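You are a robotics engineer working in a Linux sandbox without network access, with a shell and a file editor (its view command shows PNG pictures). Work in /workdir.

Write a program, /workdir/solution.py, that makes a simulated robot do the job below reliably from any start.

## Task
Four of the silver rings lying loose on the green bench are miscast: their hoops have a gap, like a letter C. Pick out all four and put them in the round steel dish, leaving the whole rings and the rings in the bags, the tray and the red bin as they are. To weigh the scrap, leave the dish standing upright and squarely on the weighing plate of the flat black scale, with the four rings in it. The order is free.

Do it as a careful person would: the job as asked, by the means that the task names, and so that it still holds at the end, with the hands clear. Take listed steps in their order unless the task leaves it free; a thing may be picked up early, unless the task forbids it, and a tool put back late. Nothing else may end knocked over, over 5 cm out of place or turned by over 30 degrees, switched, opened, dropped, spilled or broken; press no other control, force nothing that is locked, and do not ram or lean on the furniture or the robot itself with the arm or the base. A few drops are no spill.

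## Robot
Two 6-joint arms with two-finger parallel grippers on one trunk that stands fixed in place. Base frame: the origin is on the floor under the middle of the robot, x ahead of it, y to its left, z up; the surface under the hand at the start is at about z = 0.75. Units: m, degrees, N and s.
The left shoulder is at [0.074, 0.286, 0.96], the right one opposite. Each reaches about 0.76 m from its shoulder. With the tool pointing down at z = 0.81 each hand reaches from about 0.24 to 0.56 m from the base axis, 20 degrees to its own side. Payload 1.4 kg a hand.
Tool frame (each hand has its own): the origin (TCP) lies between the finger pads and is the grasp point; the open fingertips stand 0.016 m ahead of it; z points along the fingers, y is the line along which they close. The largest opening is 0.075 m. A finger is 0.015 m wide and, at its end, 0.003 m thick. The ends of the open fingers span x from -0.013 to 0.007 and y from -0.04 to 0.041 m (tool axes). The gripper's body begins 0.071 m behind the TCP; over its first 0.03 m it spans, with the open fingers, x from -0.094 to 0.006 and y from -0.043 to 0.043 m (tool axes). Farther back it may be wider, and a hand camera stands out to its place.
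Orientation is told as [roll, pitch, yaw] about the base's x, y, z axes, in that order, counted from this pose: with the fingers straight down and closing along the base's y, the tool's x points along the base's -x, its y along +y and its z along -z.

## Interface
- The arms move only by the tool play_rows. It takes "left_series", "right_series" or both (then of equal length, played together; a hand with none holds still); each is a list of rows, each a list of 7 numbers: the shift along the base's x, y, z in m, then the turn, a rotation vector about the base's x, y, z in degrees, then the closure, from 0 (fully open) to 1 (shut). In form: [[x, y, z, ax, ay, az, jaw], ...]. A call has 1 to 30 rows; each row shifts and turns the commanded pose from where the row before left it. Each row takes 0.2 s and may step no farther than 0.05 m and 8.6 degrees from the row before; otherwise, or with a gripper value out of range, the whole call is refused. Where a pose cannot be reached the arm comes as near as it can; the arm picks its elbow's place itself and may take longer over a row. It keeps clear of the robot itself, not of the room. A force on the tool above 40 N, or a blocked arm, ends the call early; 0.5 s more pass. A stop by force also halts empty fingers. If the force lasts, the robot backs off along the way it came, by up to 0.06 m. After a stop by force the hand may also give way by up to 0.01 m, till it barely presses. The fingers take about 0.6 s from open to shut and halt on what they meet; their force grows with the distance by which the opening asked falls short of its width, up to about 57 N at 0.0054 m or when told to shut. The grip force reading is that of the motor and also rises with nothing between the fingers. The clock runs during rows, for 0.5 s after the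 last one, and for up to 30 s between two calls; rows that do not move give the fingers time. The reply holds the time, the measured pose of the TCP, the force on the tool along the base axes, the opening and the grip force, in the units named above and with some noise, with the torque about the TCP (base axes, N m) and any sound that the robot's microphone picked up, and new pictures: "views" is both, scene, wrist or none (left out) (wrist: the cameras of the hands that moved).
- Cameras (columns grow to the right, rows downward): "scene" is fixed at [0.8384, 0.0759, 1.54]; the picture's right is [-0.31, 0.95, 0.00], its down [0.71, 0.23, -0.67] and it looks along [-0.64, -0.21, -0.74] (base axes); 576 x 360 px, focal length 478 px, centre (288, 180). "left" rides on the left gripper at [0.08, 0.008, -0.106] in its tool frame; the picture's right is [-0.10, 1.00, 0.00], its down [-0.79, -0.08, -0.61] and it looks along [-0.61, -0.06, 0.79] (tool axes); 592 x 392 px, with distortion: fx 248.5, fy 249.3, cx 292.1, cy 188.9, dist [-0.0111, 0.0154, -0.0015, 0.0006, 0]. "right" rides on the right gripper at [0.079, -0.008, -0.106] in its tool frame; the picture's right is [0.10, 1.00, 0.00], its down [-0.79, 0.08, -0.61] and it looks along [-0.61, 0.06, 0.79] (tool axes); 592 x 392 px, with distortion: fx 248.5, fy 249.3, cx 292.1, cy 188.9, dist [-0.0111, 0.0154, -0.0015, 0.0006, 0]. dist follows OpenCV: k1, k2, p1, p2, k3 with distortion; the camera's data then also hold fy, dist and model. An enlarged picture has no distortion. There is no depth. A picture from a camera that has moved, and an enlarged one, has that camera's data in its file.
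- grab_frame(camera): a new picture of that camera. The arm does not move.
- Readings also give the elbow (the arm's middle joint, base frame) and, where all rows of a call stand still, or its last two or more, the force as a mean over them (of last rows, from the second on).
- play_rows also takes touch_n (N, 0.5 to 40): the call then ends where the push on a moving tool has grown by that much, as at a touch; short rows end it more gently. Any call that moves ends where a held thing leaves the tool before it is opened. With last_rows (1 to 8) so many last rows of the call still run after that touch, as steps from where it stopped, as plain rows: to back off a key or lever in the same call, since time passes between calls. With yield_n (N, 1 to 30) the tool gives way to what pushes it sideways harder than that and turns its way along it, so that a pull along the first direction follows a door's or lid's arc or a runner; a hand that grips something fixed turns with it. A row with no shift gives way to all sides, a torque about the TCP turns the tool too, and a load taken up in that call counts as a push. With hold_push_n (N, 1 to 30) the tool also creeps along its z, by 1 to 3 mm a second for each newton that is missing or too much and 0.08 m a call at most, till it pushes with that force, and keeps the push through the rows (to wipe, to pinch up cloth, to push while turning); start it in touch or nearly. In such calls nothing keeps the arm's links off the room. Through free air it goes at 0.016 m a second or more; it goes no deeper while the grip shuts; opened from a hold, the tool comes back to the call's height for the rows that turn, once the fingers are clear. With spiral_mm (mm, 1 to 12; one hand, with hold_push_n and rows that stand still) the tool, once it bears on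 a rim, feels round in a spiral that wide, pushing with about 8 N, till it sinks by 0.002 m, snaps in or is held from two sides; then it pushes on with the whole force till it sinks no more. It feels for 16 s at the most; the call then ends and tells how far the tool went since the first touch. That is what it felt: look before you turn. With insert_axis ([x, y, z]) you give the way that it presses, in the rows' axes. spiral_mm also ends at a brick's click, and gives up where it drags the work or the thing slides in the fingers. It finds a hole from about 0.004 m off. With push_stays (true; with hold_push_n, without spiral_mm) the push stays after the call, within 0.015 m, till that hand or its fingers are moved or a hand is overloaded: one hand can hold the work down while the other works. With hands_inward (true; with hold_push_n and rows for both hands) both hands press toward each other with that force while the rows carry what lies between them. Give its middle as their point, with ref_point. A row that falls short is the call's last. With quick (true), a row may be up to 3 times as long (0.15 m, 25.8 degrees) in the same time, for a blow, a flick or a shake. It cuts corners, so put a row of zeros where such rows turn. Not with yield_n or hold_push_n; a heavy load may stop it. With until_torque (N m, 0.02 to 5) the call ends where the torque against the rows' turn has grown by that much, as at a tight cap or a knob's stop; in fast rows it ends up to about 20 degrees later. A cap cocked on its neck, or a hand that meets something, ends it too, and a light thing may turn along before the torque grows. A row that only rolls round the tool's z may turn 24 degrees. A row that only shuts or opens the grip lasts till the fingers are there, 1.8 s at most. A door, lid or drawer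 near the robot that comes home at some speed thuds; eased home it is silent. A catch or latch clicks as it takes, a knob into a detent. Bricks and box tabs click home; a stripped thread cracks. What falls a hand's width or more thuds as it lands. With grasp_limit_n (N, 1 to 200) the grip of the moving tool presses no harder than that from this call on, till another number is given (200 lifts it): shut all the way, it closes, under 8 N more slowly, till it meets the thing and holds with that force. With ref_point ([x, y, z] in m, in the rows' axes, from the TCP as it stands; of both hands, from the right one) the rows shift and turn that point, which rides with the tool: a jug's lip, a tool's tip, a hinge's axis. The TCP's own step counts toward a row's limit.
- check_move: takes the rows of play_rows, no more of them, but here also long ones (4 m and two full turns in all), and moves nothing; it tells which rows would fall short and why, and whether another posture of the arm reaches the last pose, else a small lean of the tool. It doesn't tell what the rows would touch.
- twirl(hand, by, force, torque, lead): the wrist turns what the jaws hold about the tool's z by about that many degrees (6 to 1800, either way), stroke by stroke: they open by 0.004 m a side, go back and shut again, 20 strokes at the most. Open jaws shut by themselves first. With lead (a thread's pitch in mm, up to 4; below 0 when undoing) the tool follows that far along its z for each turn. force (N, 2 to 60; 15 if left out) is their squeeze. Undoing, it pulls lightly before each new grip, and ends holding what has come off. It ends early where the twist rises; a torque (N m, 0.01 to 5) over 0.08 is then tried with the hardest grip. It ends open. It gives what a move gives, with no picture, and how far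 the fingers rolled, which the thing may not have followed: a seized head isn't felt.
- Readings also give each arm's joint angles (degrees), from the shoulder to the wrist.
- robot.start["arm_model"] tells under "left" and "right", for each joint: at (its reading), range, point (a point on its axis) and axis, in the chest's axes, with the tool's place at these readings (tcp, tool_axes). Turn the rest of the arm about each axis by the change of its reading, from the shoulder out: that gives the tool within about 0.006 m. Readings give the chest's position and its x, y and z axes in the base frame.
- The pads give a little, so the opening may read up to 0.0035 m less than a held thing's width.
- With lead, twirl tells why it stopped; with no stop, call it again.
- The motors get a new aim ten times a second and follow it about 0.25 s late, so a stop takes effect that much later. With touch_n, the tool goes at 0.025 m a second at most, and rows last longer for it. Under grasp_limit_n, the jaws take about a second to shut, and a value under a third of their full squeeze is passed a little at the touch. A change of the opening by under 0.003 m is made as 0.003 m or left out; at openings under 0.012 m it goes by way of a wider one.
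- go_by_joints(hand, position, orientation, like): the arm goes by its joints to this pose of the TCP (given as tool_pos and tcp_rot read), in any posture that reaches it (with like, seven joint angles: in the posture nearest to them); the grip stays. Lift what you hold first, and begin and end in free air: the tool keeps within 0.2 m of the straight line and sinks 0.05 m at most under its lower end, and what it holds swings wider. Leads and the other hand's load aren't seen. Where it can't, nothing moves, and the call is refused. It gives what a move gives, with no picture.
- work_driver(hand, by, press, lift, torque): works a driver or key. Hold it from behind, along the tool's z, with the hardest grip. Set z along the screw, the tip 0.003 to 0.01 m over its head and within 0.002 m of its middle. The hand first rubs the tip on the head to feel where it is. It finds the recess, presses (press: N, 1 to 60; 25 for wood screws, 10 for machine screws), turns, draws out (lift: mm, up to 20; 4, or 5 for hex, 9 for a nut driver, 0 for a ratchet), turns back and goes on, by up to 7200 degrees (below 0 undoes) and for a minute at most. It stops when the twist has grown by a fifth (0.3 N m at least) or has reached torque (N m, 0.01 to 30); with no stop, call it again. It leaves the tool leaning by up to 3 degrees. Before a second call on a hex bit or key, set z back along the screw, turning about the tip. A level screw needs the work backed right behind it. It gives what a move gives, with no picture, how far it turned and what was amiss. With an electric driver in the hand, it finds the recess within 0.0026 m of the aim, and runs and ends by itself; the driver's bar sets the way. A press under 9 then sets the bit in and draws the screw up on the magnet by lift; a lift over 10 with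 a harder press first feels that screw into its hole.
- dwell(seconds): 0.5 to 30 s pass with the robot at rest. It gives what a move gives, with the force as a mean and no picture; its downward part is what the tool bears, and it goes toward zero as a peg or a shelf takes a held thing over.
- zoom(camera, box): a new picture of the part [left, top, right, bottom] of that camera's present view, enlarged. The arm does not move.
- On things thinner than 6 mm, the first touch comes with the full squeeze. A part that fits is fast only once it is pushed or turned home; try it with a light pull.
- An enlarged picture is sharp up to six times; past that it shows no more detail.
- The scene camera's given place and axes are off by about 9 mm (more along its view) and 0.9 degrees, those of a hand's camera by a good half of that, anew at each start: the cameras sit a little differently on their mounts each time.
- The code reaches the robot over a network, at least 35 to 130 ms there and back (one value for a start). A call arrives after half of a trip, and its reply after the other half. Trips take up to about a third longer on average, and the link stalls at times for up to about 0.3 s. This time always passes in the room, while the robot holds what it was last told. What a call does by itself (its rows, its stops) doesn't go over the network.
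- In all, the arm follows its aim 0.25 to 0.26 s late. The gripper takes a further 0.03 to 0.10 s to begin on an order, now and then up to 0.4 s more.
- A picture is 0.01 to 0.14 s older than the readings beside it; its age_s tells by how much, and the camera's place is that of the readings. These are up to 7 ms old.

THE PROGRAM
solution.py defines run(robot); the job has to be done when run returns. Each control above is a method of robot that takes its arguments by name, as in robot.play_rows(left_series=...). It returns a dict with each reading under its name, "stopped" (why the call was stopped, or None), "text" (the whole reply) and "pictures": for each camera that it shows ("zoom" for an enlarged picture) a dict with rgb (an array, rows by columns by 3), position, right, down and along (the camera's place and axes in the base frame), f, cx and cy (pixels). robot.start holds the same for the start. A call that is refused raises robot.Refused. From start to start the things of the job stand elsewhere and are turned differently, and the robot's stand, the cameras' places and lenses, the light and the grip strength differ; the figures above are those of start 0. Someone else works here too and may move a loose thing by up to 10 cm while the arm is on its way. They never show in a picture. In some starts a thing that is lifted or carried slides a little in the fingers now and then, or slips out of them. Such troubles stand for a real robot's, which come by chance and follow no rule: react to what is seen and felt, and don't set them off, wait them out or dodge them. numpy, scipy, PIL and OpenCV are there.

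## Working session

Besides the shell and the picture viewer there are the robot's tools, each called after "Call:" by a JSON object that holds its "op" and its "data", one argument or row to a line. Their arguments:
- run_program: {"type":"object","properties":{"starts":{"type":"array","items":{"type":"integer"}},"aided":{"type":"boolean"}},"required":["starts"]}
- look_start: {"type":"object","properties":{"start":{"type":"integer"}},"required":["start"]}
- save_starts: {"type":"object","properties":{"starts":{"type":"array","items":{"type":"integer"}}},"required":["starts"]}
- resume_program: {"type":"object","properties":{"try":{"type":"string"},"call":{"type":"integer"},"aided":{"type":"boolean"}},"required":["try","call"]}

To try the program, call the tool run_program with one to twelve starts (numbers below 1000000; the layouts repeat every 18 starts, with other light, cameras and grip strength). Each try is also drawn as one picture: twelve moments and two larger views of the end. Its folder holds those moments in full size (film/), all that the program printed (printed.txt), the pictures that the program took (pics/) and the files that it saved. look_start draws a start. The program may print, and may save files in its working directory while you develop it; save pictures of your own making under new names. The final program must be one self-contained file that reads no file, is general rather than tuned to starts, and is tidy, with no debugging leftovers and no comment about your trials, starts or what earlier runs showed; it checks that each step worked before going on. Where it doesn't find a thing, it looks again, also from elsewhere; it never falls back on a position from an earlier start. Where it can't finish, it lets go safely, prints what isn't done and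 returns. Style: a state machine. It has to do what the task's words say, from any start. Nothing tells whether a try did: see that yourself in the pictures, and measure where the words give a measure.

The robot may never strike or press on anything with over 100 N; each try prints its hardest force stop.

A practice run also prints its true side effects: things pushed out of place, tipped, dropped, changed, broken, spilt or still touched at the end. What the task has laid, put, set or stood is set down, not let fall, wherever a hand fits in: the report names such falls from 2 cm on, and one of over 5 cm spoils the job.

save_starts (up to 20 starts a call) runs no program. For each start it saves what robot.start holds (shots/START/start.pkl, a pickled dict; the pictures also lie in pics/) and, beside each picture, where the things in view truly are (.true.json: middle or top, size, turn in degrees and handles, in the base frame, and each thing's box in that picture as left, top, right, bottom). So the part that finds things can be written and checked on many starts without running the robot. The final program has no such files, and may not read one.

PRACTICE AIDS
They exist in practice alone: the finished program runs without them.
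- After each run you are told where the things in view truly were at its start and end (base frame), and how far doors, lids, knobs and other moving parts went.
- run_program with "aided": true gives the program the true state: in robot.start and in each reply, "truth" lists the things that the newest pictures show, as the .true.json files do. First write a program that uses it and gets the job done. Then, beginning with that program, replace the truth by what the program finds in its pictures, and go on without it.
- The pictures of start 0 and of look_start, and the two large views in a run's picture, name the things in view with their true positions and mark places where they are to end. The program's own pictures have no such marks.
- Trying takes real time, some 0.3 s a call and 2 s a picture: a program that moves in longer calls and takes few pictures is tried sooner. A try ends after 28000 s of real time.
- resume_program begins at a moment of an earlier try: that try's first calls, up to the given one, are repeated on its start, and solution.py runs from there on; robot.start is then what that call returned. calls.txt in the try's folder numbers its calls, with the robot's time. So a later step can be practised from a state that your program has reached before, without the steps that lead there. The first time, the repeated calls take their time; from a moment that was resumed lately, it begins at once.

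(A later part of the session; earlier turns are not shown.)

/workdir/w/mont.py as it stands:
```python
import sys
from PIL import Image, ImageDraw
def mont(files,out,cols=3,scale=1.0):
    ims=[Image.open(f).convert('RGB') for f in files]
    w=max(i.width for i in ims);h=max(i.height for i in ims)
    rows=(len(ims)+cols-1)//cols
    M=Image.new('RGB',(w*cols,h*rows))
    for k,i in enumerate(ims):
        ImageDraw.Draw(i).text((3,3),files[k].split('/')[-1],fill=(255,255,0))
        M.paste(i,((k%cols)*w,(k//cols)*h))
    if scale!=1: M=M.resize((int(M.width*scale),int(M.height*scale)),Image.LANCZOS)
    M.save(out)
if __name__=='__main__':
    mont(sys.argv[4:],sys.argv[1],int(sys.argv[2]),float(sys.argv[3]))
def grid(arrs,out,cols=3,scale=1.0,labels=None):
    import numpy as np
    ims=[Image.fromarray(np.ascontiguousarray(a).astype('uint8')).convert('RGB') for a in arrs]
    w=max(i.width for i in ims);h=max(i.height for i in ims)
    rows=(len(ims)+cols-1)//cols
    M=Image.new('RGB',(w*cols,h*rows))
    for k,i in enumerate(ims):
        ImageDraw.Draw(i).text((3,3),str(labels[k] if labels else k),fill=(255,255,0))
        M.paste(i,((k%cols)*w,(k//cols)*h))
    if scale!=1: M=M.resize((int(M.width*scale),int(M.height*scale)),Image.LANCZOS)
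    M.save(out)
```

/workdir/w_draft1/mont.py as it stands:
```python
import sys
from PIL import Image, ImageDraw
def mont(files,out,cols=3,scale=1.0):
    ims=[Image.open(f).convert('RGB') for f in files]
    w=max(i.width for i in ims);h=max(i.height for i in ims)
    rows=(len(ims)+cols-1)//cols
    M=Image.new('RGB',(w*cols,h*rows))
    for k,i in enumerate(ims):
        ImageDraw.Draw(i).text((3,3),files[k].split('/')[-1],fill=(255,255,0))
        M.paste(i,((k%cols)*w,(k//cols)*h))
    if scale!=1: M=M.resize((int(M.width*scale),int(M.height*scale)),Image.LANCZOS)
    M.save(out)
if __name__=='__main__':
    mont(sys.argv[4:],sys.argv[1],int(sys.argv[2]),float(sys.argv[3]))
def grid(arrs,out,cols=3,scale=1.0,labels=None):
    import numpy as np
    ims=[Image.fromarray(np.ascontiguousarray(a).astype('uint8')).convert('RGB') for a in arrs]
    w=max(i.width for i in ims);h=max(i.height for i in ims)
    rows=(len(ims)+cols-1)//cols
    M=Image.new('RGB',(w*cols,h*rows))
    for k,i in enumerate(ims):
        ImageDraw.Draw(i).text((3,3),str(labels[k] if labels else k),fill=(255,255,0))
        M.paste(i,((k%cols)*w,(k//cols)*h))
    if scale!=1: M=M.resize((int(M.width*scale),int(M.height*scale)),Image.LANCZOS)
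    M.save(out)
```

```bash
cd /workdir/w; cat p5_job.py; cat x_debug.py
```

```text
# ---------------------------------------------------------------- planning

def lowest(pose, opening):
    return carry_points(pose, gripper_points(opening))[:, 2].min()


def raised(pose, height):
    return backed(pose, pose[2, 3] + height)


def standing(axes, xy, z, opening):
    """The tool pose with the fingers' ends above xy and their lowest corner at the height z."""
    pose = frame(axes, level(xy, 0.0) - axes @ [-0.001, 0, TIP - 0.003])
    return shifted(pose, [0, 0, z - lowest(pose, opening)])


def room(points, dish=None, scale=None, rings=()):
    """The distance from each set of points to the robot's trunk and the things named; below 0 inside."""
    def gap(beside, above):
        inside = np.minimum(np.maximum(beside, above), 0)
        return (np.hypot(np.maximum(beside, 0), np.maximum(above, 0)) + inside).min(-1)

    gaps = [gap(points[..., 0] - TRUNK_FRONT, abs(points[..., 2] - np.mean(TRUNK_Z)) - np.ptp(TRUNK_Z) / 2)]
    if dish:
        own = dish.own(points)
        inset = np.interp(own[..., 2], [-dish.DEPTH, 0], [dish.RIM - dish.FLOOR, 0])
        gaps.append(gap(abs(dish.outside(own[..., :2]) + inset) - 0.002, own[..., 2]))
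    if scale:
        own = scale.own(points)
        gaps.append(gap(scale.outside(own[..., :2]) - 0.002, own[..., 2]))
    gaps += [gap(distance(points[..., :2], ring) - 0.012, points[..., 2] - BENCH_Z - Ring.HEIGHT) for ring in rings]
    return np.min(gaps, axis=0)


def crowding(poses, opening, *things):
    """A cost for coming down to each pose with little room for the gripper."""
    own = np.concatenate([gripper_points(opening) - [0, 0, back] for back in np.linspace(0, 0.045, 4)])
    gaps = room(np.array([carry_points(pose, own) for pose in poses]), *things)
    return 12 * np.maximum(1 - gaps / 0.015, 0) ** 2 + BARRED * (gaps < 0.002)


def screening(hand, poses, point, dish):
    """A cost for each pose from which the trunk or the dish is in the way of a look at a point."""
    lines = np.array([np.linspace(point, (pose @ hand.mount)[:3, 3], 40)[1:] for pose in poses])
    return 14 * np.maximum(1 - room(lines, dish) / 0.02, 0) ** 2


def cheapest(hand, poses, costs, rise=0.0):
    """The reachable pose of least cost, with that cost; strained joints and long ways count too."""
    joints, short = hand.solve(poses)
    if rise:
        short = np.maximum(short, hand.solve([raised(pose, rise) for pose in poses])[1])
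    strain = np.maximum(1 - np.minimum(joints - hand.low, hand.high - joints) / 8, 0) ** 2
    costs = costs + 2 * strain.sum(1) + (abs(joints - hand.joints).max(1) / 200) ** 2 + BARRED * (short > 5e-4)
    if costs.min() >= BARRED:
        raise OutOfReach("no free pose is in reach")
    return poses[costs.argmin()], costs.min()


def plan_look(hand, point, span, dish, scale, roll=None):
    """A pose that has the hand's camera above a point, at the distance `span`."""
    out = bearing(point[:2] - hand.shoulder)
    poses, costs = [], []
    for twist in range(-100, 101, 20):
        for lean, toward in [(0, 0), (10, out), (20, out), (30, out), (12, 180), (24, 180)]:
            axes = attitude(out + twist, lean, toward)
            sight = axes @ turn([0, -15, 0])[:, 2]
            poses.append(frame(axes, point - span * sight - axes @ hand.mount[:3, 3]))
            costs.append((np.degrees(np.arccos(-sight[2])) / 15) ** 2 + (0 if roll is None else abs(twist - roll) / 30))
    aside = dish if distance(point[:2], dish.xy) > dish.RIM else None
    return cheapest(hand, poses, costs + crowding(poses, FULL_OPENING) + screening(hand, poses, point, aside))[0]


def plan_pinch(hand, ring, opening, dish, scale, others):
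    """A pose with the fingertips on the bench on both sides of a ring, best across its gap's axis."""
    choices = np.array([(twist, lean) for twist in range(0, 360, 10) for lean in (-25, -17, -9, 0, 9, 17, 25, 30)])
    poses = [standing(attitude(ring.yaw + twist, lean, ring.yaw + twist), ring.xy, BENCH_Z, opening)
             for twist, lean in choices]
    costs = ((wrap(choices[:, 0], 180) / 22) ** 2 + (choices[:, 1] / 15) ** 2
             + crowding(poses, opening, dish, scale, others)
             + screening(hand, [raised(pose, HOVER) for pose in poses], level(ring.xy, BENCH_Z + Ring.MIDDLE), dish) / 4)
    return cheapest(hand, poses, costs, CARRY_HEIGHT)[0]


def plan_lay(hand, opening, dish, taken):
    """A pose with the fingertips just above a free place of the dish's floor, and that place."""
    out = bearing(dish.xy - hand.shoulder)
    floor = dish.place[2] - dish.DEPTH
    choices = [(0.028 * heading(way), twist, lean)
               for way in range(0, 360, 30) for twist in range(-90, 91, 30) for lean in (0, 10, 20, 28)]
    poses = [standing(attitude(out + twist, lean, out), dish.xy + place, floor + 0.003, opening)
             for place, twist, lean in choices]
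    costs = [(lean / 20) ** 2 + 15 * max([1 - distance(place, other) / 0.038 for other in taken] + [0])
             for place, _, lean in choices]
    return cheapest(hand, poses, costs + crowding(poses, opening, dish), 0.035)[0]


def plan_shift(hand, dish, scale):
    """Poses with the dish's wall between the fingers: where it stands, and on the weighing plate."""
    def best_grip(top, side, rise):
        out = bearing(hand.shoulder - top[:2])
        poses, costs = [], []
        for way in range(-90, 91, 10):
            axes = attitude(out + way + side * 90, dish.FLARE, out + way + 180)
            rim = top + level((dish.RIM - 0.001) * heading(out + way), 0.0)
            poses.append(frame(axes, rim - axes @ [-0.005, 0, TIP - 0.019]))
            costs.append((way / 60) ** 2)
        return cheapest(hand, poses, costs + crowding(poses, RIM_OPENING, None, scale), rise)

    plans = []
    for side in (-1, 1):
        try:
            plans.append((best_grip(dish.place[:3], side, 0.035), best_grip(scale.pan + [0, 0, dish.HEIGHT], side, 0.02)))
        except OutOfReach:
            continue
    if not plans:
        raise OutOfReach("the dish cannot be taken to the scale")
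    pick, put = min(plans, key=lambda plan: plan[0][1] + plan[1][1])
    return pick[0], put[0]


# ---------------------------------------------------------------- the job

class Job:
    """A state machine: each state is a method that returns the next one."""

    RINGS = 4
    MOST_TROUBLES, MOST_SEARCHES, MOST_SHIFTS = 14, 3, 4
    CENTRED = 0.006
    # For the right hand; position, then yaw, lean and the lean's bearing.
    PARK = ([0.24, -0.36, 0.99], (0, 0, 0))
    SURVEY = (([0.27, -0.19, 0.93], (0, 14, 180)), ([0.26, 0.02, 0.91], (0, 20, 140)), ([0.27, -0.02, 0.88], (80, 0, 0)),
              ([0.36, -0.16, 0.87], (100, 15, 200)), ([0.39, 0.04, 0.95], (5, 17, 45)), ([0.41, -0.15, 0.95], (-20, 0, 0)))

    def __init__(self, robot):
        self.robot = robot
        self.hand, self.idle = Hand(robot, "right"), Hand(robot, "left")
        self.calibration, self.dish, self.scale = None, Dish(), Scale()
        self.spots, self.passed, self.laid = [], [], []
        self.ring = self.grasp = self.target = None
        self.holding = self.weighed = False
        self.released = self.searches = self.shifts = self.troubles = 0

    def run(self):
        state = self.map_bench
        while state:
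            try:
                state = state()
            except (Trouble, self.robot.Refused) as trouble:
                print(f"{state.__name__}: {trouble}")
                self.troubles += 1
                if self.troubles > self.MOST_TROUBLES:
                    state = self.finish
                else:
                    state = self.change_hands if isinstance(trouble, OutOfReach) else self.recover

    # ------------------------------------------------------------ looking

    def post(self, hand, position, angles):
        side = 1 if hand.name == "right" else -1
        return frame(attitude(*np.multiply(angles, [side, 1, side])), np.multiply(position, [1, side, 1]))

    def scene(self):
        view = View(self.robot.grab_frame(camera="scene")["pictures"]["scene"])
        if self.calibration:
            view.pose = self.calibration.scene.pose
        return view

    def calibrate(self, view, joints, reaches):
        pairs = self.calibration.locate(self.hand.place(view, joints), reaches)
        if pairs:
            self.calibration.add(self.hand, joints, view, pairs)
            self.calibration.refit()
        self.hand.place(view, joints)
        return bool(pairs)

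    def look(self):
        view = self.hand.picture()
        self.calibrate(view, self.hand.joints, (8,))
        self.note_spots(view)
        return view

    def look_at(self, point, span, roll=None):
        self.hand.travel(plan_look(self.hand, point, span, self.dish, self.scale, roll))
        return self.look()

    def note_spots(self, view):
        for spot in ring_spots(view):
            if all(distance(spot, known) > 0.02 for known in self.spots + self.passed):
                self.spots.append(spot)

    def forget(self, spot):
        self.spots = [other for other in self.spots if distance(other, spot) > 0.02]

    def ring_near(self, view, xy):
        return Ring(self.hand.close_up(view, level(xy, BENCH_Z + Ring.MIDDLE), 0.03), xy)

    def track(self, thing, view):
        """Finds the dish or the scale again in a view, and tells how far it is from where it was."""
        before = thing.place.copy()
        if thing.refine([view]).support < 0.25 and thing.find([view, self.scene()]).refine([view]).support < 0.25:
            thing.place = before
            raise Trouble(f"the {type(thing).__name__.lower()} is not seen")
        return distance(before[:3], thing.place[:3])

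    def look_into_dish(self):
        view = self.look_at(self.dish.place[:3], 0.3)
        if self.track(self.dish, view) > 0.02:
            view = self.look_at(self.dish.place[:3], 0.3)
            self.track(self.dish, view)
        self.laid = self.dish.contents(self.hand.close_up(view, self.dish.place[:3] - [0, 0, 0.02], 0.075))
        return view

    def check_hold(self, what):
        if self.hand.width < 0.0012:
            raise Trouble(f"the {what} is not in the fingers")

    def let_go(self):
        """Puts back what the hand still holds, opens the fingers a little and draws back."""
        hand, holding = self.hand, self.holding
        self.holding = False
        if holding and hand.width >= 0.0012:
            if distance(hand.pose[:2, 3], self.grasp[:2, 3]) > 0.03:
                hand.move(shifted(self.target, [0, 0, 0.03]), shifted(self.grasp, [0, 0, 0.048]), pace=0.015)
            hand.move(self.grasp, pace=0.008, rest=2)
        hand.load = 0.0
        if hand.closure == 1:
            hand.set_jaws(hand.width + 0.012)
        hand.rise()

    # ------------------------------------------------------------ states: finding things

    def map_bench(self):
        for hand in (self.idle, self.hand):
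            hand.travel(self.post(hand, *self.PARK))
        self.calibration = self.calibration or Calibration(self.scene())
        return self.survey

    def survey(self):
        """Looks over the bench, each time from somewhat other places."""
        hand, shots = self.hand, []
        offset = 0.03 * (self.searches > 0) * level(heading(120 * self.searches + 90), 0.3)
        self.searches += 1
        poses = np.array([self.post(hand, position + offset, angles) for position, angles in self.SURVEY])
        for pose in poses[hand.solve(poses)[1] < 0.01]:
            hand.travel(pose)
            shots.append((hand.picture(), hand.joints))
        hand.measure_tips([view for view, _ in shots])
        missed = [shot for shot in shots if not self.calibrate(*shot, (30, 6))]
        missed = [shot for shot in missed if not self.calibrate(*shot, (30, 6))]
        if len(missed) > len(shots) - 3:
            raise Trouble("the bench's pattern is not recognised")
        hand.travel(self.post(hand, *self.PARK))
        views = [hand.place(*shot) for shot in shots] + [self.scene()]
        if min(self.dish.find(views).support, self.scale.find(views).support) < 0.4:
            raise Trouble("the dish or the scale is not found")
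        self.spots, self.passed = [], []
        for view in views:
            self.note_spots(view)
        return self.inspect

    def inspect(self):
        """Looks closely at the nearest thing that may be a ring."""
        if not self.spots:
            return self.count
        spot = min(self.spots, key=lambda xy: xy[0])
        try:
            view = self.look_at(level(spot, BENCH_Z + Ring.MIDDLE), 0.22, (None, 60, -60)[(self.searches - 1) % 3] if self.searches else None)
        except OutOfReach:
            self.forget(spot)
            self.passed.append(spot)
            return self.inspect
        self.forget(spot)
        spot = min(ring_spots(view) + [spot], key=lambda xy: distance(xy, spot) or 0.02)
        self.ring = self.ring_near(view, spot)
        if self.ring.miscast:
            return self.approach
        self.passed.append(spot)
        return self.inspect

    def count(self):
        """Counts the rings in the dish; the bench is searched again while some are missing."""
        self.look_into_dish()
        if len(self.laid) >= self.RINGS and (self.released >= self.RINGS or self.searches):
            return self.size_up
        return self.survey if self.searches < self.MOST_SEARCHES else self.size_up

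    # ------------------------------------------------------------ states: a ring

    def approach(self):
        """Hovers over the ring and makes sure that it is still there and has a gap."""
        hand, ring = self.hand, self.ring
        opening = 2 * ring.radius + 0.018
        self.forget(ring.xy)
        plan_lay(hand, opening, self.dish, self.laid)
        self.grasp = plan_pinch(hand, ring, opening, self.dish, self.scale, self.spots + self.passed)
        hand.travel(raised(self.grasp, HOVER), opening)
        self.ring = self.ring_near(self.look(), ring.xy)
        self.forget(ring.xy)
        if not (self.ring.miscast or self.ring.matches(ring)):
            return self.inspect
        self.grasp = shifted(self.grasp, level(self.ring.xy - ring.xy, 0.0))
        return self.pinch

    def pinch(self):
        hand = self.hand
        for height, tolerance in ((0.018, 0.0025), (0.003, 0.0015)):
            goal = raised(self.grasp, height)
            hand.move(goal, pace=0.01)
            hand.settle(goal, tolerance)
        hand.move(shifted(goal, [0, 0, -0.010]), pace=0.005, rest=3)
        hand.set_jaws(0.0, grasp_limit_n=20)
        self.check_hold("ring")
        self.holding, self.target = True, self.grasp
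        hand.move(raised(self.grasp, CARRY_HEIGHT), pace=0.015)
        hand.settle(raised(self.grasp, CARRY_HEIGHT), 0.003)
        self.check_hold("ring")
        return self.carry

    def carry(self):
        """Brings the ring over the dish, just higher than the rim, and makes sure where the dish is."""
        hand, dish = self.hand, self.dish
        self.target = plan_lay(hand, hand.width + 0.012, dish, self.laid)
        before, over = dish.xy, raised(self.target, dish.DEPTH + 0.004)
        hand.move(shifted(hand.pose, [0, 0, max(dish.place[2] - dish.HEIGHT - BENCH_Z, 0)]), over, pace=0.025, rest=2)
        self.check_hold("ring")
        if self.track(dish, self.look()) > 0.012:
            return self.carry
        self.target = shifted(self.target, level(dish.xy - before, 0.0))
        return self.lay

    def lay(self):
        hand = self.hand
        hand.move(raised(self.target, 0.012), pace=0.012)
        hand.settle(raised(self.target, 0.012), 0.003)
        hand.move(self.target, pace=0.008)
        self.check_hold("ring")
        self.holding = False
        self.laid.append(carry_points(self.target, np.array([0, 0, TIP]))[:2] - self.dish.xy)
        self.released, self.searches = self.released + 1, 0
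        self.let_go()
        return self.count if len(self.laid) >= self.RINGS else self.inspect

    # ------------------------------------------------------------ states: the dish

    def size_up(self):
        """Looks at the scale and sees whether the dish stands on the middle of its plate."""
        view = self.look_at(self.scale.place[:3], 0.39)
        self.track(self.scale, view)
        if distance(self.dish.xy, self.scale.pan[:2]) < 0.05:
            self.track(self.dish, view)
        self.weighed = distance(self.dish.place[:3], self.scale.pan + [0, 0, Dish.HEIGHT]) < self.CENTRED
        return self.finish if self.weighed or self.shifts >= self.MOST_SHIFTS else self.grip_dish

    def grip_dish(self):
        hand, dish = self.hand, self.dish
        self.grasp, self.target = plan_shift(hand, dish, self.scale)
        before = dish.xy
        hand.travel(raised(self.grasp, 0.035), RIM_OPENING)
        if self.track(dish, self.look()) > 0.012:
            return self.grip_dish
        self.grasp = shifted(self.grasp, level(dish.xy - before, 0.0))
        for height, tolerance in ((0.025, 0.003), (0.0, 0.0015)):
            hand.move(raised(self.grasp, height), pace=0.012)
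            hand.settle(raised(self.grasp, height), tolerance)
        hand.set_jaws(0.0, grasp_limit_n=200)
        self.check_hold("dish")
        return self.shift_dish

    def shift_dish(self):
        hand, dish = self.hand, self.dish
        self.holding, self.shifts = True, self.shifts + 1
        hand.load, hand.load_point = dish.WEIGHT, carry_points(np.linalg.inv(self.grasp), dish.place[:3] - [0, 0, dish.DEPTH])
        over = shifted(self.target, [0, 0, 0.018])
        up = shifted(self.grasp, [0, 0, over[2, 3] - self.grasp[2, 3]])
        for goal, pace in ((up, 0.008), (over, 0.015)):
            hand.move(goal, pace=pace, rest=2)
            hand.settle(goal, 0.003)
            self.check_hold("dish")
            hand.picture()
        return self.set_down

    def set_down(self):
        hand = self.hand
        hand.move(self.target, pace=0.005)
        hand.load = 0.0
        hand.move(self.target, pace=0.005, rest=2)
        self.holding = False
        self.dish.place[:3] = self.scale.pan + [0, 0, Dish.HEIGHT]
        self.let_go()
        return self.count

    # ------------------------------------------------------------ states: trouble and the end

    def recover(self):
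        self.let_go()
        if not self.dish.support or not self.scale.support:
            return self.map_bench
        self.look_into_dish()
        return self.size_up if min(len(self.laid), self.released) >= self.RINGS else self.survey

    def change_hands(self):
        self.let_go()
        self.hand, self.idle = self.idle, self.hand
        self.searches = 0
        return self.map_bench

    def finish(self):
        for step in (self.let_go, lambda: self.hand.travel(self.post(self.hand, *self.PARK))):
            try:
                step()
            except (Trouble, self.robot.Refused) as trouble:
                print(f"finish: {trouble}")
        if len(self.laid) < self.RINGS:
            print(f"Not done: only {len(self.laid)} of the {self.RINGS} miscast rings are seen in the dish.")
        if not self.weighed:
            print("Not done: the dish does not stand squarely on the weighing plate.")


import pickle, time, traceback
LOG = []
np.set_printoptions(precision=1, suppress=True, linewidth=170)
class Spy:
    def __init__(s, robot): s.r = robot; s.start = robot.start; s.Refused = robot.Refused; s.n = 0; s.job = None; s.state = ''; s.clock = 0
    def __getattr__(s, name):
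        def call(**kw):
            r = getattr(s.r, name)(**kw); s.n += 1; s.clock = r.get('clock', s.clock)
            e = dict(n=s.n, call=name, state=s.state, kw=kw, reply=r)
            if s.job: e.update(hand=s.job.hand.name, error=s.job.hand.error.copy(), command=s.job.hand.command.copy(), joints=s.job.hand.joints.copy(), width=s.job.hand.width)
            LOG.append(e)
            odd = [k + ': ' + str(v) for k, v in r.items() if 'reach' in k or 'sound' in k or 'heard' in k]
            if r.get('stopped') or odd: note('   ! %d %s %s %s' % (s.n, s.state, str(r.get('stopped'))[:150], [o[:150] for o in odd]))
            return r
        return call
NOTES = []
def note(t): NOTES.append(t)
def run(robot):
    spy = Spy(robot); job = Job(spy); spy.job = job; seq = []
    def wrapped(name):
        f = getattr(job, name)
        def g(*a):
            spy.state = name; extra = ''
            try: nxt = f(*a)
            except Exception as ex:
                note('%d %s RAISED %s' % (spy.n, name, str(ex)[:120])); seq.append(name[:3].upper()); raise
            finally:
                LOG.append(dict(call='state', state=name, dish=job.dish.place.copy(), scale=job.scale.place.copy(), ring=job.ring and job.ring.place.copy(), grasp=job.grasp, target=job.target, scene=job.calibration and job.calibration.scene.pose))
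            h = job.hand
            if name in ('inspect', 'approach') and job.ring is not None: r = job.ring; extra = '%s y%.0f r%.1f f%.2f %s %s' % ((r.xy * 1e3).round(1), r.yaw, r.radius * 1e3, r.fit, (r.dbg * 100).astype(int), r.miscast)
            if name == 'survey': extra = 'dish %s %.2f scale %s %.1f %.2f spots %s mount %s' % (job.dish.xy * 1e3, job.dish.support, job.scale.xy * 1e3, wrap(job.scale.place[5]), job.scale.support, (np.array(job.spots) * 1e3).round().astype(int).tolist(), h.error[6:9] * 1e3)
            if name == 'pinch': extra = 'w %.1f lean %.0f rel %.0f' % (h.width * 1e3, np.degrees(np.arccos(-job.grasp[2, 2])), wrap(bearing(job.grasp[:2, 1]) - 90 - job.ring.yaw, 180))
            if name in ('carry', 'grip_dish'): extra = 'w %.1f dish %s %.2f' % (h.width * 1e3, job.dish.place[:3] * 1e3, job.dish.support)
            if name == 'count': extra = 'dish %s %.2f scores %s' % (job.dish.place[:3] * 1e3, job.dish.support, (np.array(job.dish.dbg[2]) * 100).astype(int))
            if name == 'size_up': extra = 'off %s dish %.2f scale %.2f' % ((job.dish.place[:3] - job.scale.pan - [0, 0, .042]) * 1e3, job.dish.support, job.scale.support)
            note('%d %.0fs %s %s' % (spy.n, spy.clock, name, extra)); seq.append(name[:3])
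            return nxt
        g.__name__ = name
        setattr(job, name, g)
    for name in STATES: wrapped(name)
    try: job.run()
    except Exception: print(traceback.format_exc()[-600:])
    print(' '.join(seq).replace('ins app pin car lay', 'R'), '| %d calls %.0f s' % (spy.n, spy.clock))
    open('notes.txt', 'w').write('\n'.join(NOTES) + '\n')
    pickle.dump(dict(log=LOG, start=robot.start), open('log.pkl', 'wb'))
STATES = ['map_bench', 'survey', 'inspect', 'count', 'approach', 'pinch', 'carry', 'lay', 'size_up', 'grip_dish', 'shift_dish', 'set_down', 'recover', 'change_hands', 'finish']
```

```bash
cd /workdir/w; cat lv.py; cat t24.py; cat t22.py; ls ../runs ../runs/009* | head -60; cat tr.py
```

```text
import pickle,sys,glob
from lib import *
from mont import grid
np.set_printoptions(precision=1,suppress=True,linewidth=200)
class Rb: pass
def load(run):
    d=pickle.load(open(sorted(glob.glob(f'/workdir/runs/{run}/log.pkl'))[-1],'rb'));rb=Rb();rb.start=d['start']
    h=Hand(rb,'right');h.other=Hand(rb,'left')
    return d['log'],h
def pic(e): return list(e['reply']['pictures'].values())[0]
def pics(log): return [e for e in log if e['call'] in('grab_frame','zoom')]
def idx(log,e): return [i for i,x in enumerate(log) if x is e][0]
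def state_after(log,e): return [x for x in log[idx(log,e):] if x['call']=='state'][0]
def view(e,h,log):
    if e.get('hand')=='left': h=h.other
    v=View(pic(e));h.error=e['error']
    later=[x for x in log if x.get('n',0)>e['n'] and x.get('hand')==e.get('hand')]
    if later and e['state']!='survey': h.error=later[0]['error']
    if e['state']=='survey': h.error=([x for x in later if x['state']!='survey']+[e])[0]['error']
    if e['kw']['camera']=='scene':
        v.pose=state_after(log,e)['scene'];return v
    if e['call']=='grab_frame': v.hide(carry_points(v.read@np.linalg.inv(h.mount),gripper_points(e['width'])[:-4]))
    return h.place(v,e['joints'])
def truth(log,e,name):
    for x in log[:idx(log,e)+1][::-1]:
        for t in x.get('reply',{}).get('truth',None) or []:
            if t['name']==name: return t
if __name__=='__main__':
    log,h=load(sys.argv[1]);P=pics(log)
    if len(sys.argv)>2 and sys.argv[2]=='moves':
        a,b=int(sys.argv[3]),int(sys.argv[4])
        for e in log:
            if a<=e.get('n',-1)<=b and e['call']=='play_rows':
                k=h.other if e.get('hand')=='left' else h
                r=e['reply'];k.error=e['error'];k.note(r);p=k.pose
                print(e['n'],e['state'],len(e['kw'].get(k.name+'_series',[])),'pos',p[:3,3]*1e3,'low %.1f'%(lowest(p,k.width)*1e3),'q-c',k.joints-e['command'],'F',np.array(r[k.name+'_ft_force']),'w %.1f g %.0f'%(k.width*1e3,r[k.name+'_grip_force']),r['stopped'] or '')
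    else:
        if len(sys.argv)>2: ns=eval(sys.argv[2]);P=[e for e in P if e['n'] in ns]
        cols=int(sys.argv[3]) if len(sys.argv)>3 else 3
        grid([pic(e)['rgb'] for e in P],'/workdir/w/a.png',cols,min(1,3/cols),['%d %s'%(e['n'],e['state']) for e in P])
from lv import *
from PIL import Image
ims=[]
for run in sys.argv[1:]:
    log,h=load(run);V=[View(pic(e)) for e in pics(log) if e['state']=='survey' and e['kw']['camera']=='right'][:6]
    h.measure_tips(V);px=h.apex_rays*V[0].focal+V[0].centre;nom=h.apexes_seen(np.zeros(12))*V[0].focal+V[0].centre
    print(run,(px-nom).ravel(),'sep %.1f'%(distance(*px)-distance(*nom)))
    g=np.sort([v.rgb[...,1] for v in V],axis=0)[-2];row=[]
    for (u,v),p in zip(np.round(nom).astype(int),px):
        w=cv2.resize(np.repeat(g[v-22:v+26,u-24:u+25,None],3,2),None,fx=4,fy=4,interpolation=cv2.INTER_NEAREST).astype(np.uint8)
        cv2.circle(w,(int((p[0]-u+24.5)*4),int((p[1]-v+22.5)*4)),2,(255,0,0),-1);row.append(w)
    ims.append(np.concatenate(row,1))
while len(ims)%4: ims.append(ims[0]*0)
Image.fromarray(np.concatenate([np.concatenate(ims[i:i+4],1) for i in range(0,len(ims),4)])).save('a.png')
from lv import *
for run in sys.argv[1:]:
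    log,h=load(run);T=[]
    for e in pics(log)[:8]:
        for t in e['reply'].get('truth') or []:
            c=np.array(t.get('centre',[0,0,0]))[:2]
            if t['name'].startswith('misc') and all(distance(c,o)>.005 for o in T): T.append(c)
    n=np.zeros(len(T),int);F=[]
    for e in pics(log):
        if e['state']=='survey' and e['n']<21:
            for s in ring_spots(view(e,h,log)):
                d=distance(np.array(T),s)
                if d.min()<.018: n[d.argmin()]+=1
                elif s[0]<.5 and all(distance(s,o)>.02 for o in F): F.append(s)
    print(run,[(int(t[0]*1e3),int(k)) for t,k in zip(T,n)],'other',[(s*1e3).round().astype(int).tolist() for s in F])
../runs:
002_start0
003_start1
003_start11
004_start0
004_start1
004_start12
004_start5
004_start7
005_start2
006_start2
007_start0
007_start2
007_start7
008_start18
008_start22
008_start23
008_start25
009_start21
009_start27
009_start31
009_start33
009_start34
009_start41

../runs/009_start21:
calls.txt
film
film.png
log.pkl
notes.txt
pics
printed.txt
solution.py

../runs/009_start27:
calls.txt
film
film.png
log.pkl
notes.txt
pics
printed.txt
solution.py

../runs/009_start31:
calls.txt
film
film.png
log.pkl
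notes.txt
pics
printed.txt
solution.py

../runs/009_start33:
calls.txt
film
film.png
log.pkl
from lv import *
for run in sys.argv[1:]:
    log,h=load(run);last={};print(run)
    for e in log:
        for t in e.get('reply',{}).get('truth',None) or []:
            if t['name'].startswith('misc') or 'dish' in t['name'] or t['name']=='bench scale':
                key=(t['name'][:7],t.get('id'),round(max(t['size'][:2]),3) if t['name'].startswith('misc') else 0);c=np.array(t['centre'])*1e3
                L=last.setdefault(t['name'],[])
                if all(distance(c,o)>1.2 for o in L):
                    if e['state'] not in ('survey','map_bench'): print('  ',e['n'],e['state'],t['name'][:7],c,t.get('yaw'),t.get('tilt'))
                    L.append(c)
```

```bash
cd /workdir/w; python3 t24.py 008_start18 008_start22 008_start23 008_start25 009_start21 009_start27 009_start31 009_start33 009_start34 009_start41 007_start0 007_start7
```

```text
008_start18 [-4.4  0.7  0.9 -0.2] sep 5.2
008_start22 [-13.6   6.2  -7.1   6.6] sep 6.5
008_start23 [-7.2 -3.3  6.7 -1. ] sep 14.1
008_start25 [-12.8   2.5  -5.6   2.1] sep 7.1
009_start21 [-21.2 -11.7   4.5   7. ] sep 28.0
009_start27 [-0.5 -8.6 10.6 -8.5] sep 11.1
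009_start31 [-0.3 -0.7 -1.1 -1.1] sep -0.8
009_start33 [-8.   6.9 -4.9  7.7] sep 3.2
009_start34 [2.2 4.9 7.5 4.1] sep 5.2
009_start41 [-5.9  6.8  3.1  6.5] sep 8.9
007_start0 [-4.9 -2.9  1.7 -1.8] sep 6.7
007_start7 [ -5.7   5.6 -14.9   3.6] sep -9.4
```

View /workdir/w/a.png

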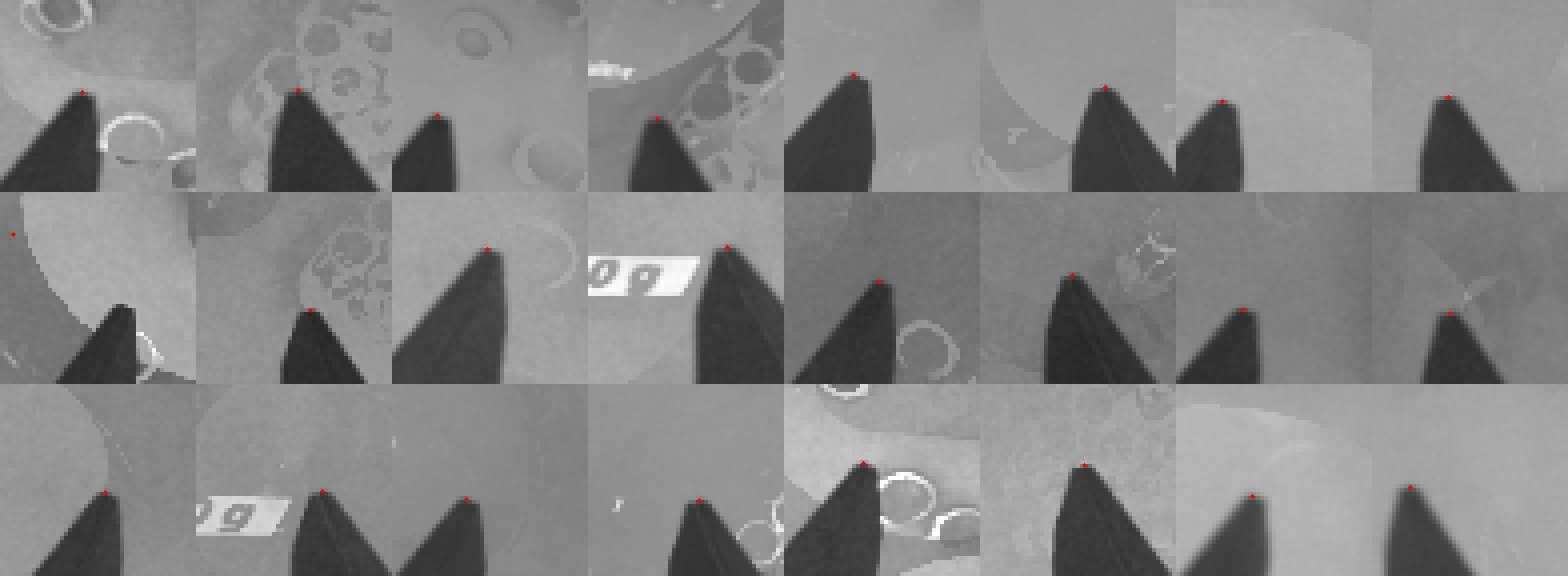

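```bash
cd /workdir/w; cat t23.py; python3 t23.py 008_start18 008_start22 008_start23 008_start25 009_start21 009_start27 009_start31 009_start33 009_start34 009_start41 2>&1 | cut -c1-200
```

```text
from lv import *
for run in sys.argv[1:]:
    log,h=load(run);P=pics(log);cal=Calibration(View(pic(P[0])));print(run,end=' ')
    first=True
    for i,e in enumerate(log):
        if e['call']=='play_rows' and e['state']=='pinch' and 'grasp_limit_n' in e['kw']:
            k=h.other if e.get('hand')=='left' else h
            prev=[x for x in log[:i] if x['call']=='play_rows'];a,b=prev[-2],prev[-1];k.error=e['error']
            k.note(a['reply']);z0=lowest(k.pose,k.width);k.note(b['reply']);z1=lowest(k.pose,k.width)
            g=[x for x in log[:i] if x['call']=='grab_frame'][-1];v=view(g,h,log)
            cal.scene.pose=state_after(log,g)['scene'];cal.map=cal.pattern(cal.scene);m=v.pose.copy();k.error=e['error']
            pr=cal.locate(v,(8,));tip=np.linalg.inv(k.mount@nudge(k.error[6:12]))@[0,0,TIP,1]
            d=(v.pose@tip-m@tip)[:3]*1e3
            if first: print('mount',k.error[6:12]*[1e3,1e3,1e3,1,1,1],'scene z %.1f'%((cal.scene.pose[2,3]-cal.scene.read[2,3])*1e3));first=False
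            print('    %d z0 %.1f went %.1f touch %.1f Fz %.1f loc'%(e['n'],z0*1e3-750,(z0-z1)*1e3,z1*1e3-750,b['reply'][k.name+'_ft_force'][2]),d,len(pr[0]) if pr else 0,'-> %.1f'%(z1*1e3-750+d[2]))
008_start18 mount [ 3.1 -0.3  2.4  0.  -1.1  0.4] scene z 13.9
    28 z0 2.0 went 1.1 touch 0.9 Fz 8.4 loc [-0.6 -0.9 -0.2] 34 -> 0.7
    45 z0 3.4 went 2.4 touch 1.0 Fz 5.7 loc [-0.7 -1.2 -1. ] 38 -> 0.0
    64 z0 3.3 went 3.8 touch -0.5 Fz 8.2 loc [-1.3  0.2  1. ] 30 -> 0.5
    84 z0 2.6 went 2.8 touch -0.2 Fz 6.5 loc [-0.6 -0.7 -0.1] 31 -> -0.3
008_start22 mount [ 5.1 -3.1  1.1  0.3 -0.1 -0.2] scene z -13.0
    35 z0 2.9 went 3.7 touch -0.8 Fz 5.4 loc [ 0.8 -0.7 -0.3] 49 -> -1.2
    56 z0 3.9 went 5.1 touch -1.2 Fz 8.1 loc [ 0.4 -1.1 -0.9] 44 -> -2.1
    75 z0 3.6 went 5.0 touch -1.4 Fz 6.7 loc [-0.5 -0.2 -0.2] 34 -> -1.6
    97 z0 3.1 went 4.7 touch -1.6 Fz 4.9 loc [ 0.5 -0.6 -0. ] 26 -> -1.6
008_start23 mount [ 0.4 -1.4 11.2 -0.5 -0.3 -0.5] scene z 10.7
    29 z0 2.9 went 2.4 touch 0.5 Fz 7.2 loc [-0.9 -1.1  0.3] 34 -> 0.8
    48 z0 2.6 went 2.4 touch 0.2 Fz 4.8 loc [-0.9 -0.2  0.1] 18 -> 0.3
    71 z0 3.3 went 2.9 touch 0.4 Fz 6.2 loc [-0.9  0.1  0.3] 37 -> 0.8
    175 z0 2.6 went 4.5 touch -2.0 Fz 6.7 loc [-0.6  0.5 -0.3] 40 -> -2.2
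008_start25 mount [ 4.3 -2.5  2.4 -0.4  0.3  0.3] scene z -0.7
    32 z0 3.2 went 3.5 touch -0.4 Fz 4.5 loc [-0.7  1.  -0. ] 20 -> -0.4
    56 z0 2.9 went 4.5 touch -1.5 Fz 3.5 loc [-0.8 -0.9  0.1] 24 -> -1.5
    81 z0 2.5 went 4.3 touch -1.8 Fz 5.2 loc [-1.7 -0.1  0.8] 39 -> -1.0
    100 z0 3.2 went 4.1 touch -0.9 Fz 4.5 loc [-2.7  0.8 -0.3] 30 -> -1.2
009_start21 mount [-11.7  -0.1  -6.9  -0.1   2.9  -4.6] scene z -11.3
    30 z0 2.4 went 6.6 touch -4.2 Fz 4.7 loc [-2.6 -0.4  1.3] 15 -> -2.9
    50 z0 2.4 went 8.9 touch -6.5 Fz 3.7 loc [-1.1 -0.3 -0.1] 25 -> -6.6
    74 z0 3.2 went 8.5 touch -5.2 Fz 1.6 loc [-0.5  1.  -0.7] 46 -> -6.0
    111 z0 2.7 went 4.1 touch -1.4 Fz 6.8 loc [-0.7 -0.8  0.1] 63 -> -1.2
    240 z0 3.9 went 6.7 touch -2.9 Fz 4.6 loc [-1.7  0.7  0.1] 48 -> -2.8
009_start27 mount [-1.3  4.5  6.8  0.3 -0.6  0.2] scene z 9.7
    31 z0 3.7 went 4.4 touch -0.7 Fz 5.4 loc [-1.4 -0.7  0.6] 44 -> -0.1
    49 z0 2.3 went 4.0 touch -1.7 Fz 5.5 loc [-1.  -0.8  0.4] 44 -> -1.3
    69 z0 2.4 went 4.9 touch -2.5 Fz 2.6 loc [-1.2  0.3  0.8] 40 -> -1.7
    87 z0 4.2 went 6.2 touch -2.0 Fz 4.1 loc [-0.6 -1.   0.3] 63 -> -1.7
009_start31 mount [ 0.8  0.  -3.4 -0.3 -0.3  0.1] scene z 10.5
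    28 z0 2.5 went 2.8 touch -0.3 Fz 6.6 loc [-2.1 -0.7  2.4] 15 -> 2.0
    49 z0 3.3 went 6.0 touch -2.7 Fz 5.6 loc [-2.1 -2.4  2.5] 22 -> -0.2
    72 z0 3.1 went 4.8 touch -1.7 Fz 3.9 loc [-0.8 -0.1  0.4] 34 -> -1.3
    100 z0 3.3 went 4.8 touch -1.5 Fz 4.3 loc [-0.4 -0.9  0.8] 45 -> -0.7
009_start33 mount [ 5.8 -2.6  0.5  0.7 -0.9 -0.4] scene z 9.5
    29 z0 2.6 went 4.9 touch -2.3 Fz 5.3 loc [-0.6 -1.3  2. ] 20 -> -0.3
    47 z0 3.2 went 4.8 touch -1.5 Fz 7.2 loc [-1.4 -1.1  0.4] 23 -> -1.1
    67 z0 3.4 went 5.6 touch -2.2 Fz 3.5 loc [-1.7  1.6  0.5] 47 -> -1.8
    86 z0 2.6 went 6.1 touch -3.5 Fz 4.1 loc [-1.1  0.1  0.7] 52 -> -2.8
009_start34 mount [-2.5 -3.5  3.4 -0.3 -0.   0.4] scene z 16.2
    28 z0 3.5 went 2.3 touch 1.2 Fz 6.2 loc [-1.3 -0.3  0.8] 41 -> 2.1
    46 z0 2.9 went 2.8 touch 0.0 Fz 5.4 loc [-1.2 -1.3  0.8] 47 -> 0.8
    63 z0 2.2 went 1.4 touch 0.8 Fz 4.3 loc [-0.4  0.5  0.2] 29 -> 1.0
    86 z0 2.6 went 2.0 touch 0.5 Fz 4.0 loc [-0.3 -0.3  0.9] 23 -> 1.5
009_start41 mount [ 0.1 -5.   7.4 -0.3  0.3  0.3] scene z -7.9
    30 z0 3.6 went 1.4 touch 2.2 Fz 6.0 loc [-0.6  0.5 -1.1] 26 -> 1.1
    51 z0 2.7 went 2.4 touch 0.3 Fz 6.5 loc [-0.5 -0.9  0.3] 37 -> 0.6
    71 z0 3.7 went 4.3 touch -0.6 Fz 3.0 loc [-0.7  0.3 -0. ] 21 -> -0.6
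```

```bash
cd /workdir/w; cat ../runs/009_start33/notes.txt | cut -c1-220; python3 lv.py 009_start33 moves 20 48 | cut -c1-220
```

```text
3 7s map_bench 
18 46s survey dish [ 515.5 -163.1] 0.99 scale [518.1 130.8] 0.4 0.99 spots [[275, -59], [363, 105], [288, -96], [423, -244], [380, -152], [570, 276], [666, 78], [700, 109]] mount [ 6.2 -2.7  1.7]
21 56s inspect [274.9 -58.2] y295 r8.3 f0.41 [39 96 11] True
25 65s approach [276.1 -58.2] y296 r8.1 f0.38 [39 90 17] True
30 77s pinch w 17.0 lean 0 rel -1
32 83s carry w 17.0 dish [ 516.2 -165.7  792. ] 0.69
36 92s lay 
40 100s inspect [289.  -98.3] y223 r9.4 f0.43 [40 96  3] True
43 106s approach [290.  -98.2] y223 r9.3 f0.41 [41 92  0] True
48 118s pinch w 19.0 lean 0 rel 0
51 127s carry w 19.0 dish [ 515.9 -167.   792. ] 0.63
55 135s lay 
58 140s inspect [359.4 102. ] y28 r10.9 f0.43 [45 95  1] True
62 151s approach [360.6 100.6] y28 r10.7 f0.46 [48 93 -5] True
69 166s pinch w 22.5 lean 9 rel -0
71 172s carry w 22.5 dish [ 516.4 -166.   792. ] 0.59
75 180s lay 
78 183s inspect [ 379.1 -151.7] y326 r9.3 f0.41 [44 94  9] True
81 190s approach [ 380.5 -152.9] y326 r9.2 f0.47 [47 91  9] True
87 204s pinch w 19.0 lean 9 rel -0
90 212s carry w 19.0 dish [ 516.6 -166.3  792. ] 0.66
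94 221s lay 
97 224s count dish [ 516.8 -166.6  792. ] 0.82 scores [84 84 80 79 33]
99 229s size_up off [  17.3 -295.6  -18. ] dish 0.82 scale 0.79
104 241s grip_dish w 4.0 dish [ 516.3 -166.   792. ] 0.66
110 256s shift_dish 
114 265s set_down 
118 277s count dish [499.1 127.4 810. ] 0.90 scores [82 81 80 78 27]
120 282s size_up off [-0.7 -0.2  0. ] dish 0.76 scale 0.50
122 291s finish 
22 approach 30 pos [275.4 -57.8 794.1] low 778.0 q-c [-0.1 -0.6 -0.4  0.1 -0.  -0.1] F [0.8 0.5 1.9] w 35.0 g 0 
23 approach 1 pos [275.3 -57.8 794. ] low 778.0 q-c [-0.1 -0.6 -0.4  0.1 -0.  -0.1] F [0.5 0.1 1.9] w 35.0 g 0 
26 pinch 4 pos [277.  -58.5 783.9] low 767.9 q-c [ 0.1 -0.5 -0.5  0.2 -0.2  0.2] F [0.  0.6 1.6] w 35.0 g 0 
27 pinch 6 pos [275.7 -58.9 768.6] low 752.6 q-c [ 0.  -0.6 -0.2  0.1 -0.2 -0.2] F [0.4 0.8 1.9] w 35.0 g 0 
28 pinch 8 pos [276.2 -59.3 763.7] low 747.7 q-c [ 0.1 -1.3 -0.5  1.1 -0.1  0.1] F [-0.7 -0.6  5.3] w 35.0 g 0 
29 pinch 3 pos [276.2 -59.1 763.7] low 747.7 q-c [ 0.1 -1.3 -0.5  1.1 -0.1  0.2] F [-1.  -0.7  6.4] w 17.0 g 17 
30 pinch 11 pos [276.2 -60.3 813.2] low 797.1 q-c [ 0.1  0.8  0.5 -0.4  0.   0.1] F [-1.2  0.6 -2.3] w 17.0 g 16 
31 carry 22 pos [ 490.7 -177.7  814.4] low 798.4 q-c [ 0.3 -0.6  0.6 -0.4 -0.   0. ] F [-5.3 -1.   0.5] w 17.0 g 16 
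33 lay 6 pos [ 493.4 -180.5  795.4] low 779.3 q-c [ 0.2 -0.6 -0.4  0.1  0.2  0.2] F [-0.2 -0.6  0.7] w 17.0 g 16 
34 lay 5 pos [ 491.1 -181.   781.6] low 765.5 q-c [ 0.1 -0.3 -0.6  0.6  0.2 -0.2] F [-2.5 -0.6 -0.5] w 17.0 g 17 
35 lay 3 pos [ 492.3 -180.3  780.5] low 764.5 q-c [ 0.2 -0.3 -0.3 -0.1  0.3 -0.2] F [1.3 1.7 1. ] w 29.0 g 0 
36 lay 9 pos [ 491.  -180.8  841.5] low 825.2 q-c [0.1 1.2 0.1 0.1 0.1 0.1] F [ 0.2  0.1 -2.7] w 29.0 g 0 
37 inspect 30 pos [334.  -89.1 854.5] low 837.5 q-c [-0.3  0.8 -0.4 -0.1  0.5 -1.7] F [ 7.1  3.3 -1.4] w 75.0 g 0 
38 inspect 4 pos [331.2 -88.6 854.7] low 837.8 q-c [-0.2  0.8 -0.3  0.3  0.2 -0.5] F [ 1.6  0.4 -2. ] w 75.0 g 0 
41 approach 16 pos [288.5 -97.6 794.7] low 778.7 q-c [-0.  -0.5 -0.7  0.5 -0.1 -0. ] F [ 0.  -0.3  1.6] w 36.0 g 0 
44 pinch 5 pos [290.  -98.3 783.9] low 767.9 q-c [ 0.1 -0.5 -0.6  0.4 -0.2  0.4] F [-0.3  0.2  1.7] w 36.0 g 0 
45 pinch 6 pos [289.3 -98.1 769.2] low 753.2 q-c [-0.  -0.5 -0.5  0.4 -0.2  0.1] F [-1.1 -1.   1.8] w 36.0 g 0 
46 pinch 9 pos [290.  -98.1 764.5] low 748.5 q-c [ 0.1 -1.3 -0.7  1.3 -0.2  0.3] F [0.1 0.1 7.2] w 36.0 g 0 
47 pinch 3 pos [290.4 -97.8 764.5] low 748.5 q-c [ 0.1 -1.2 -0.9  1.3 -0.2  0.1] F [1.2 2.  6.3] w 19.0 g 16 
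48 pinch 11 pos [ 289.3 -100.1  813. ] low 797.0 q-c [-0.   0.9  0.3 -0.3 -0.2 -0. ] F [-1.9 -0.4 -2.2] w 19.0 g 16 
```

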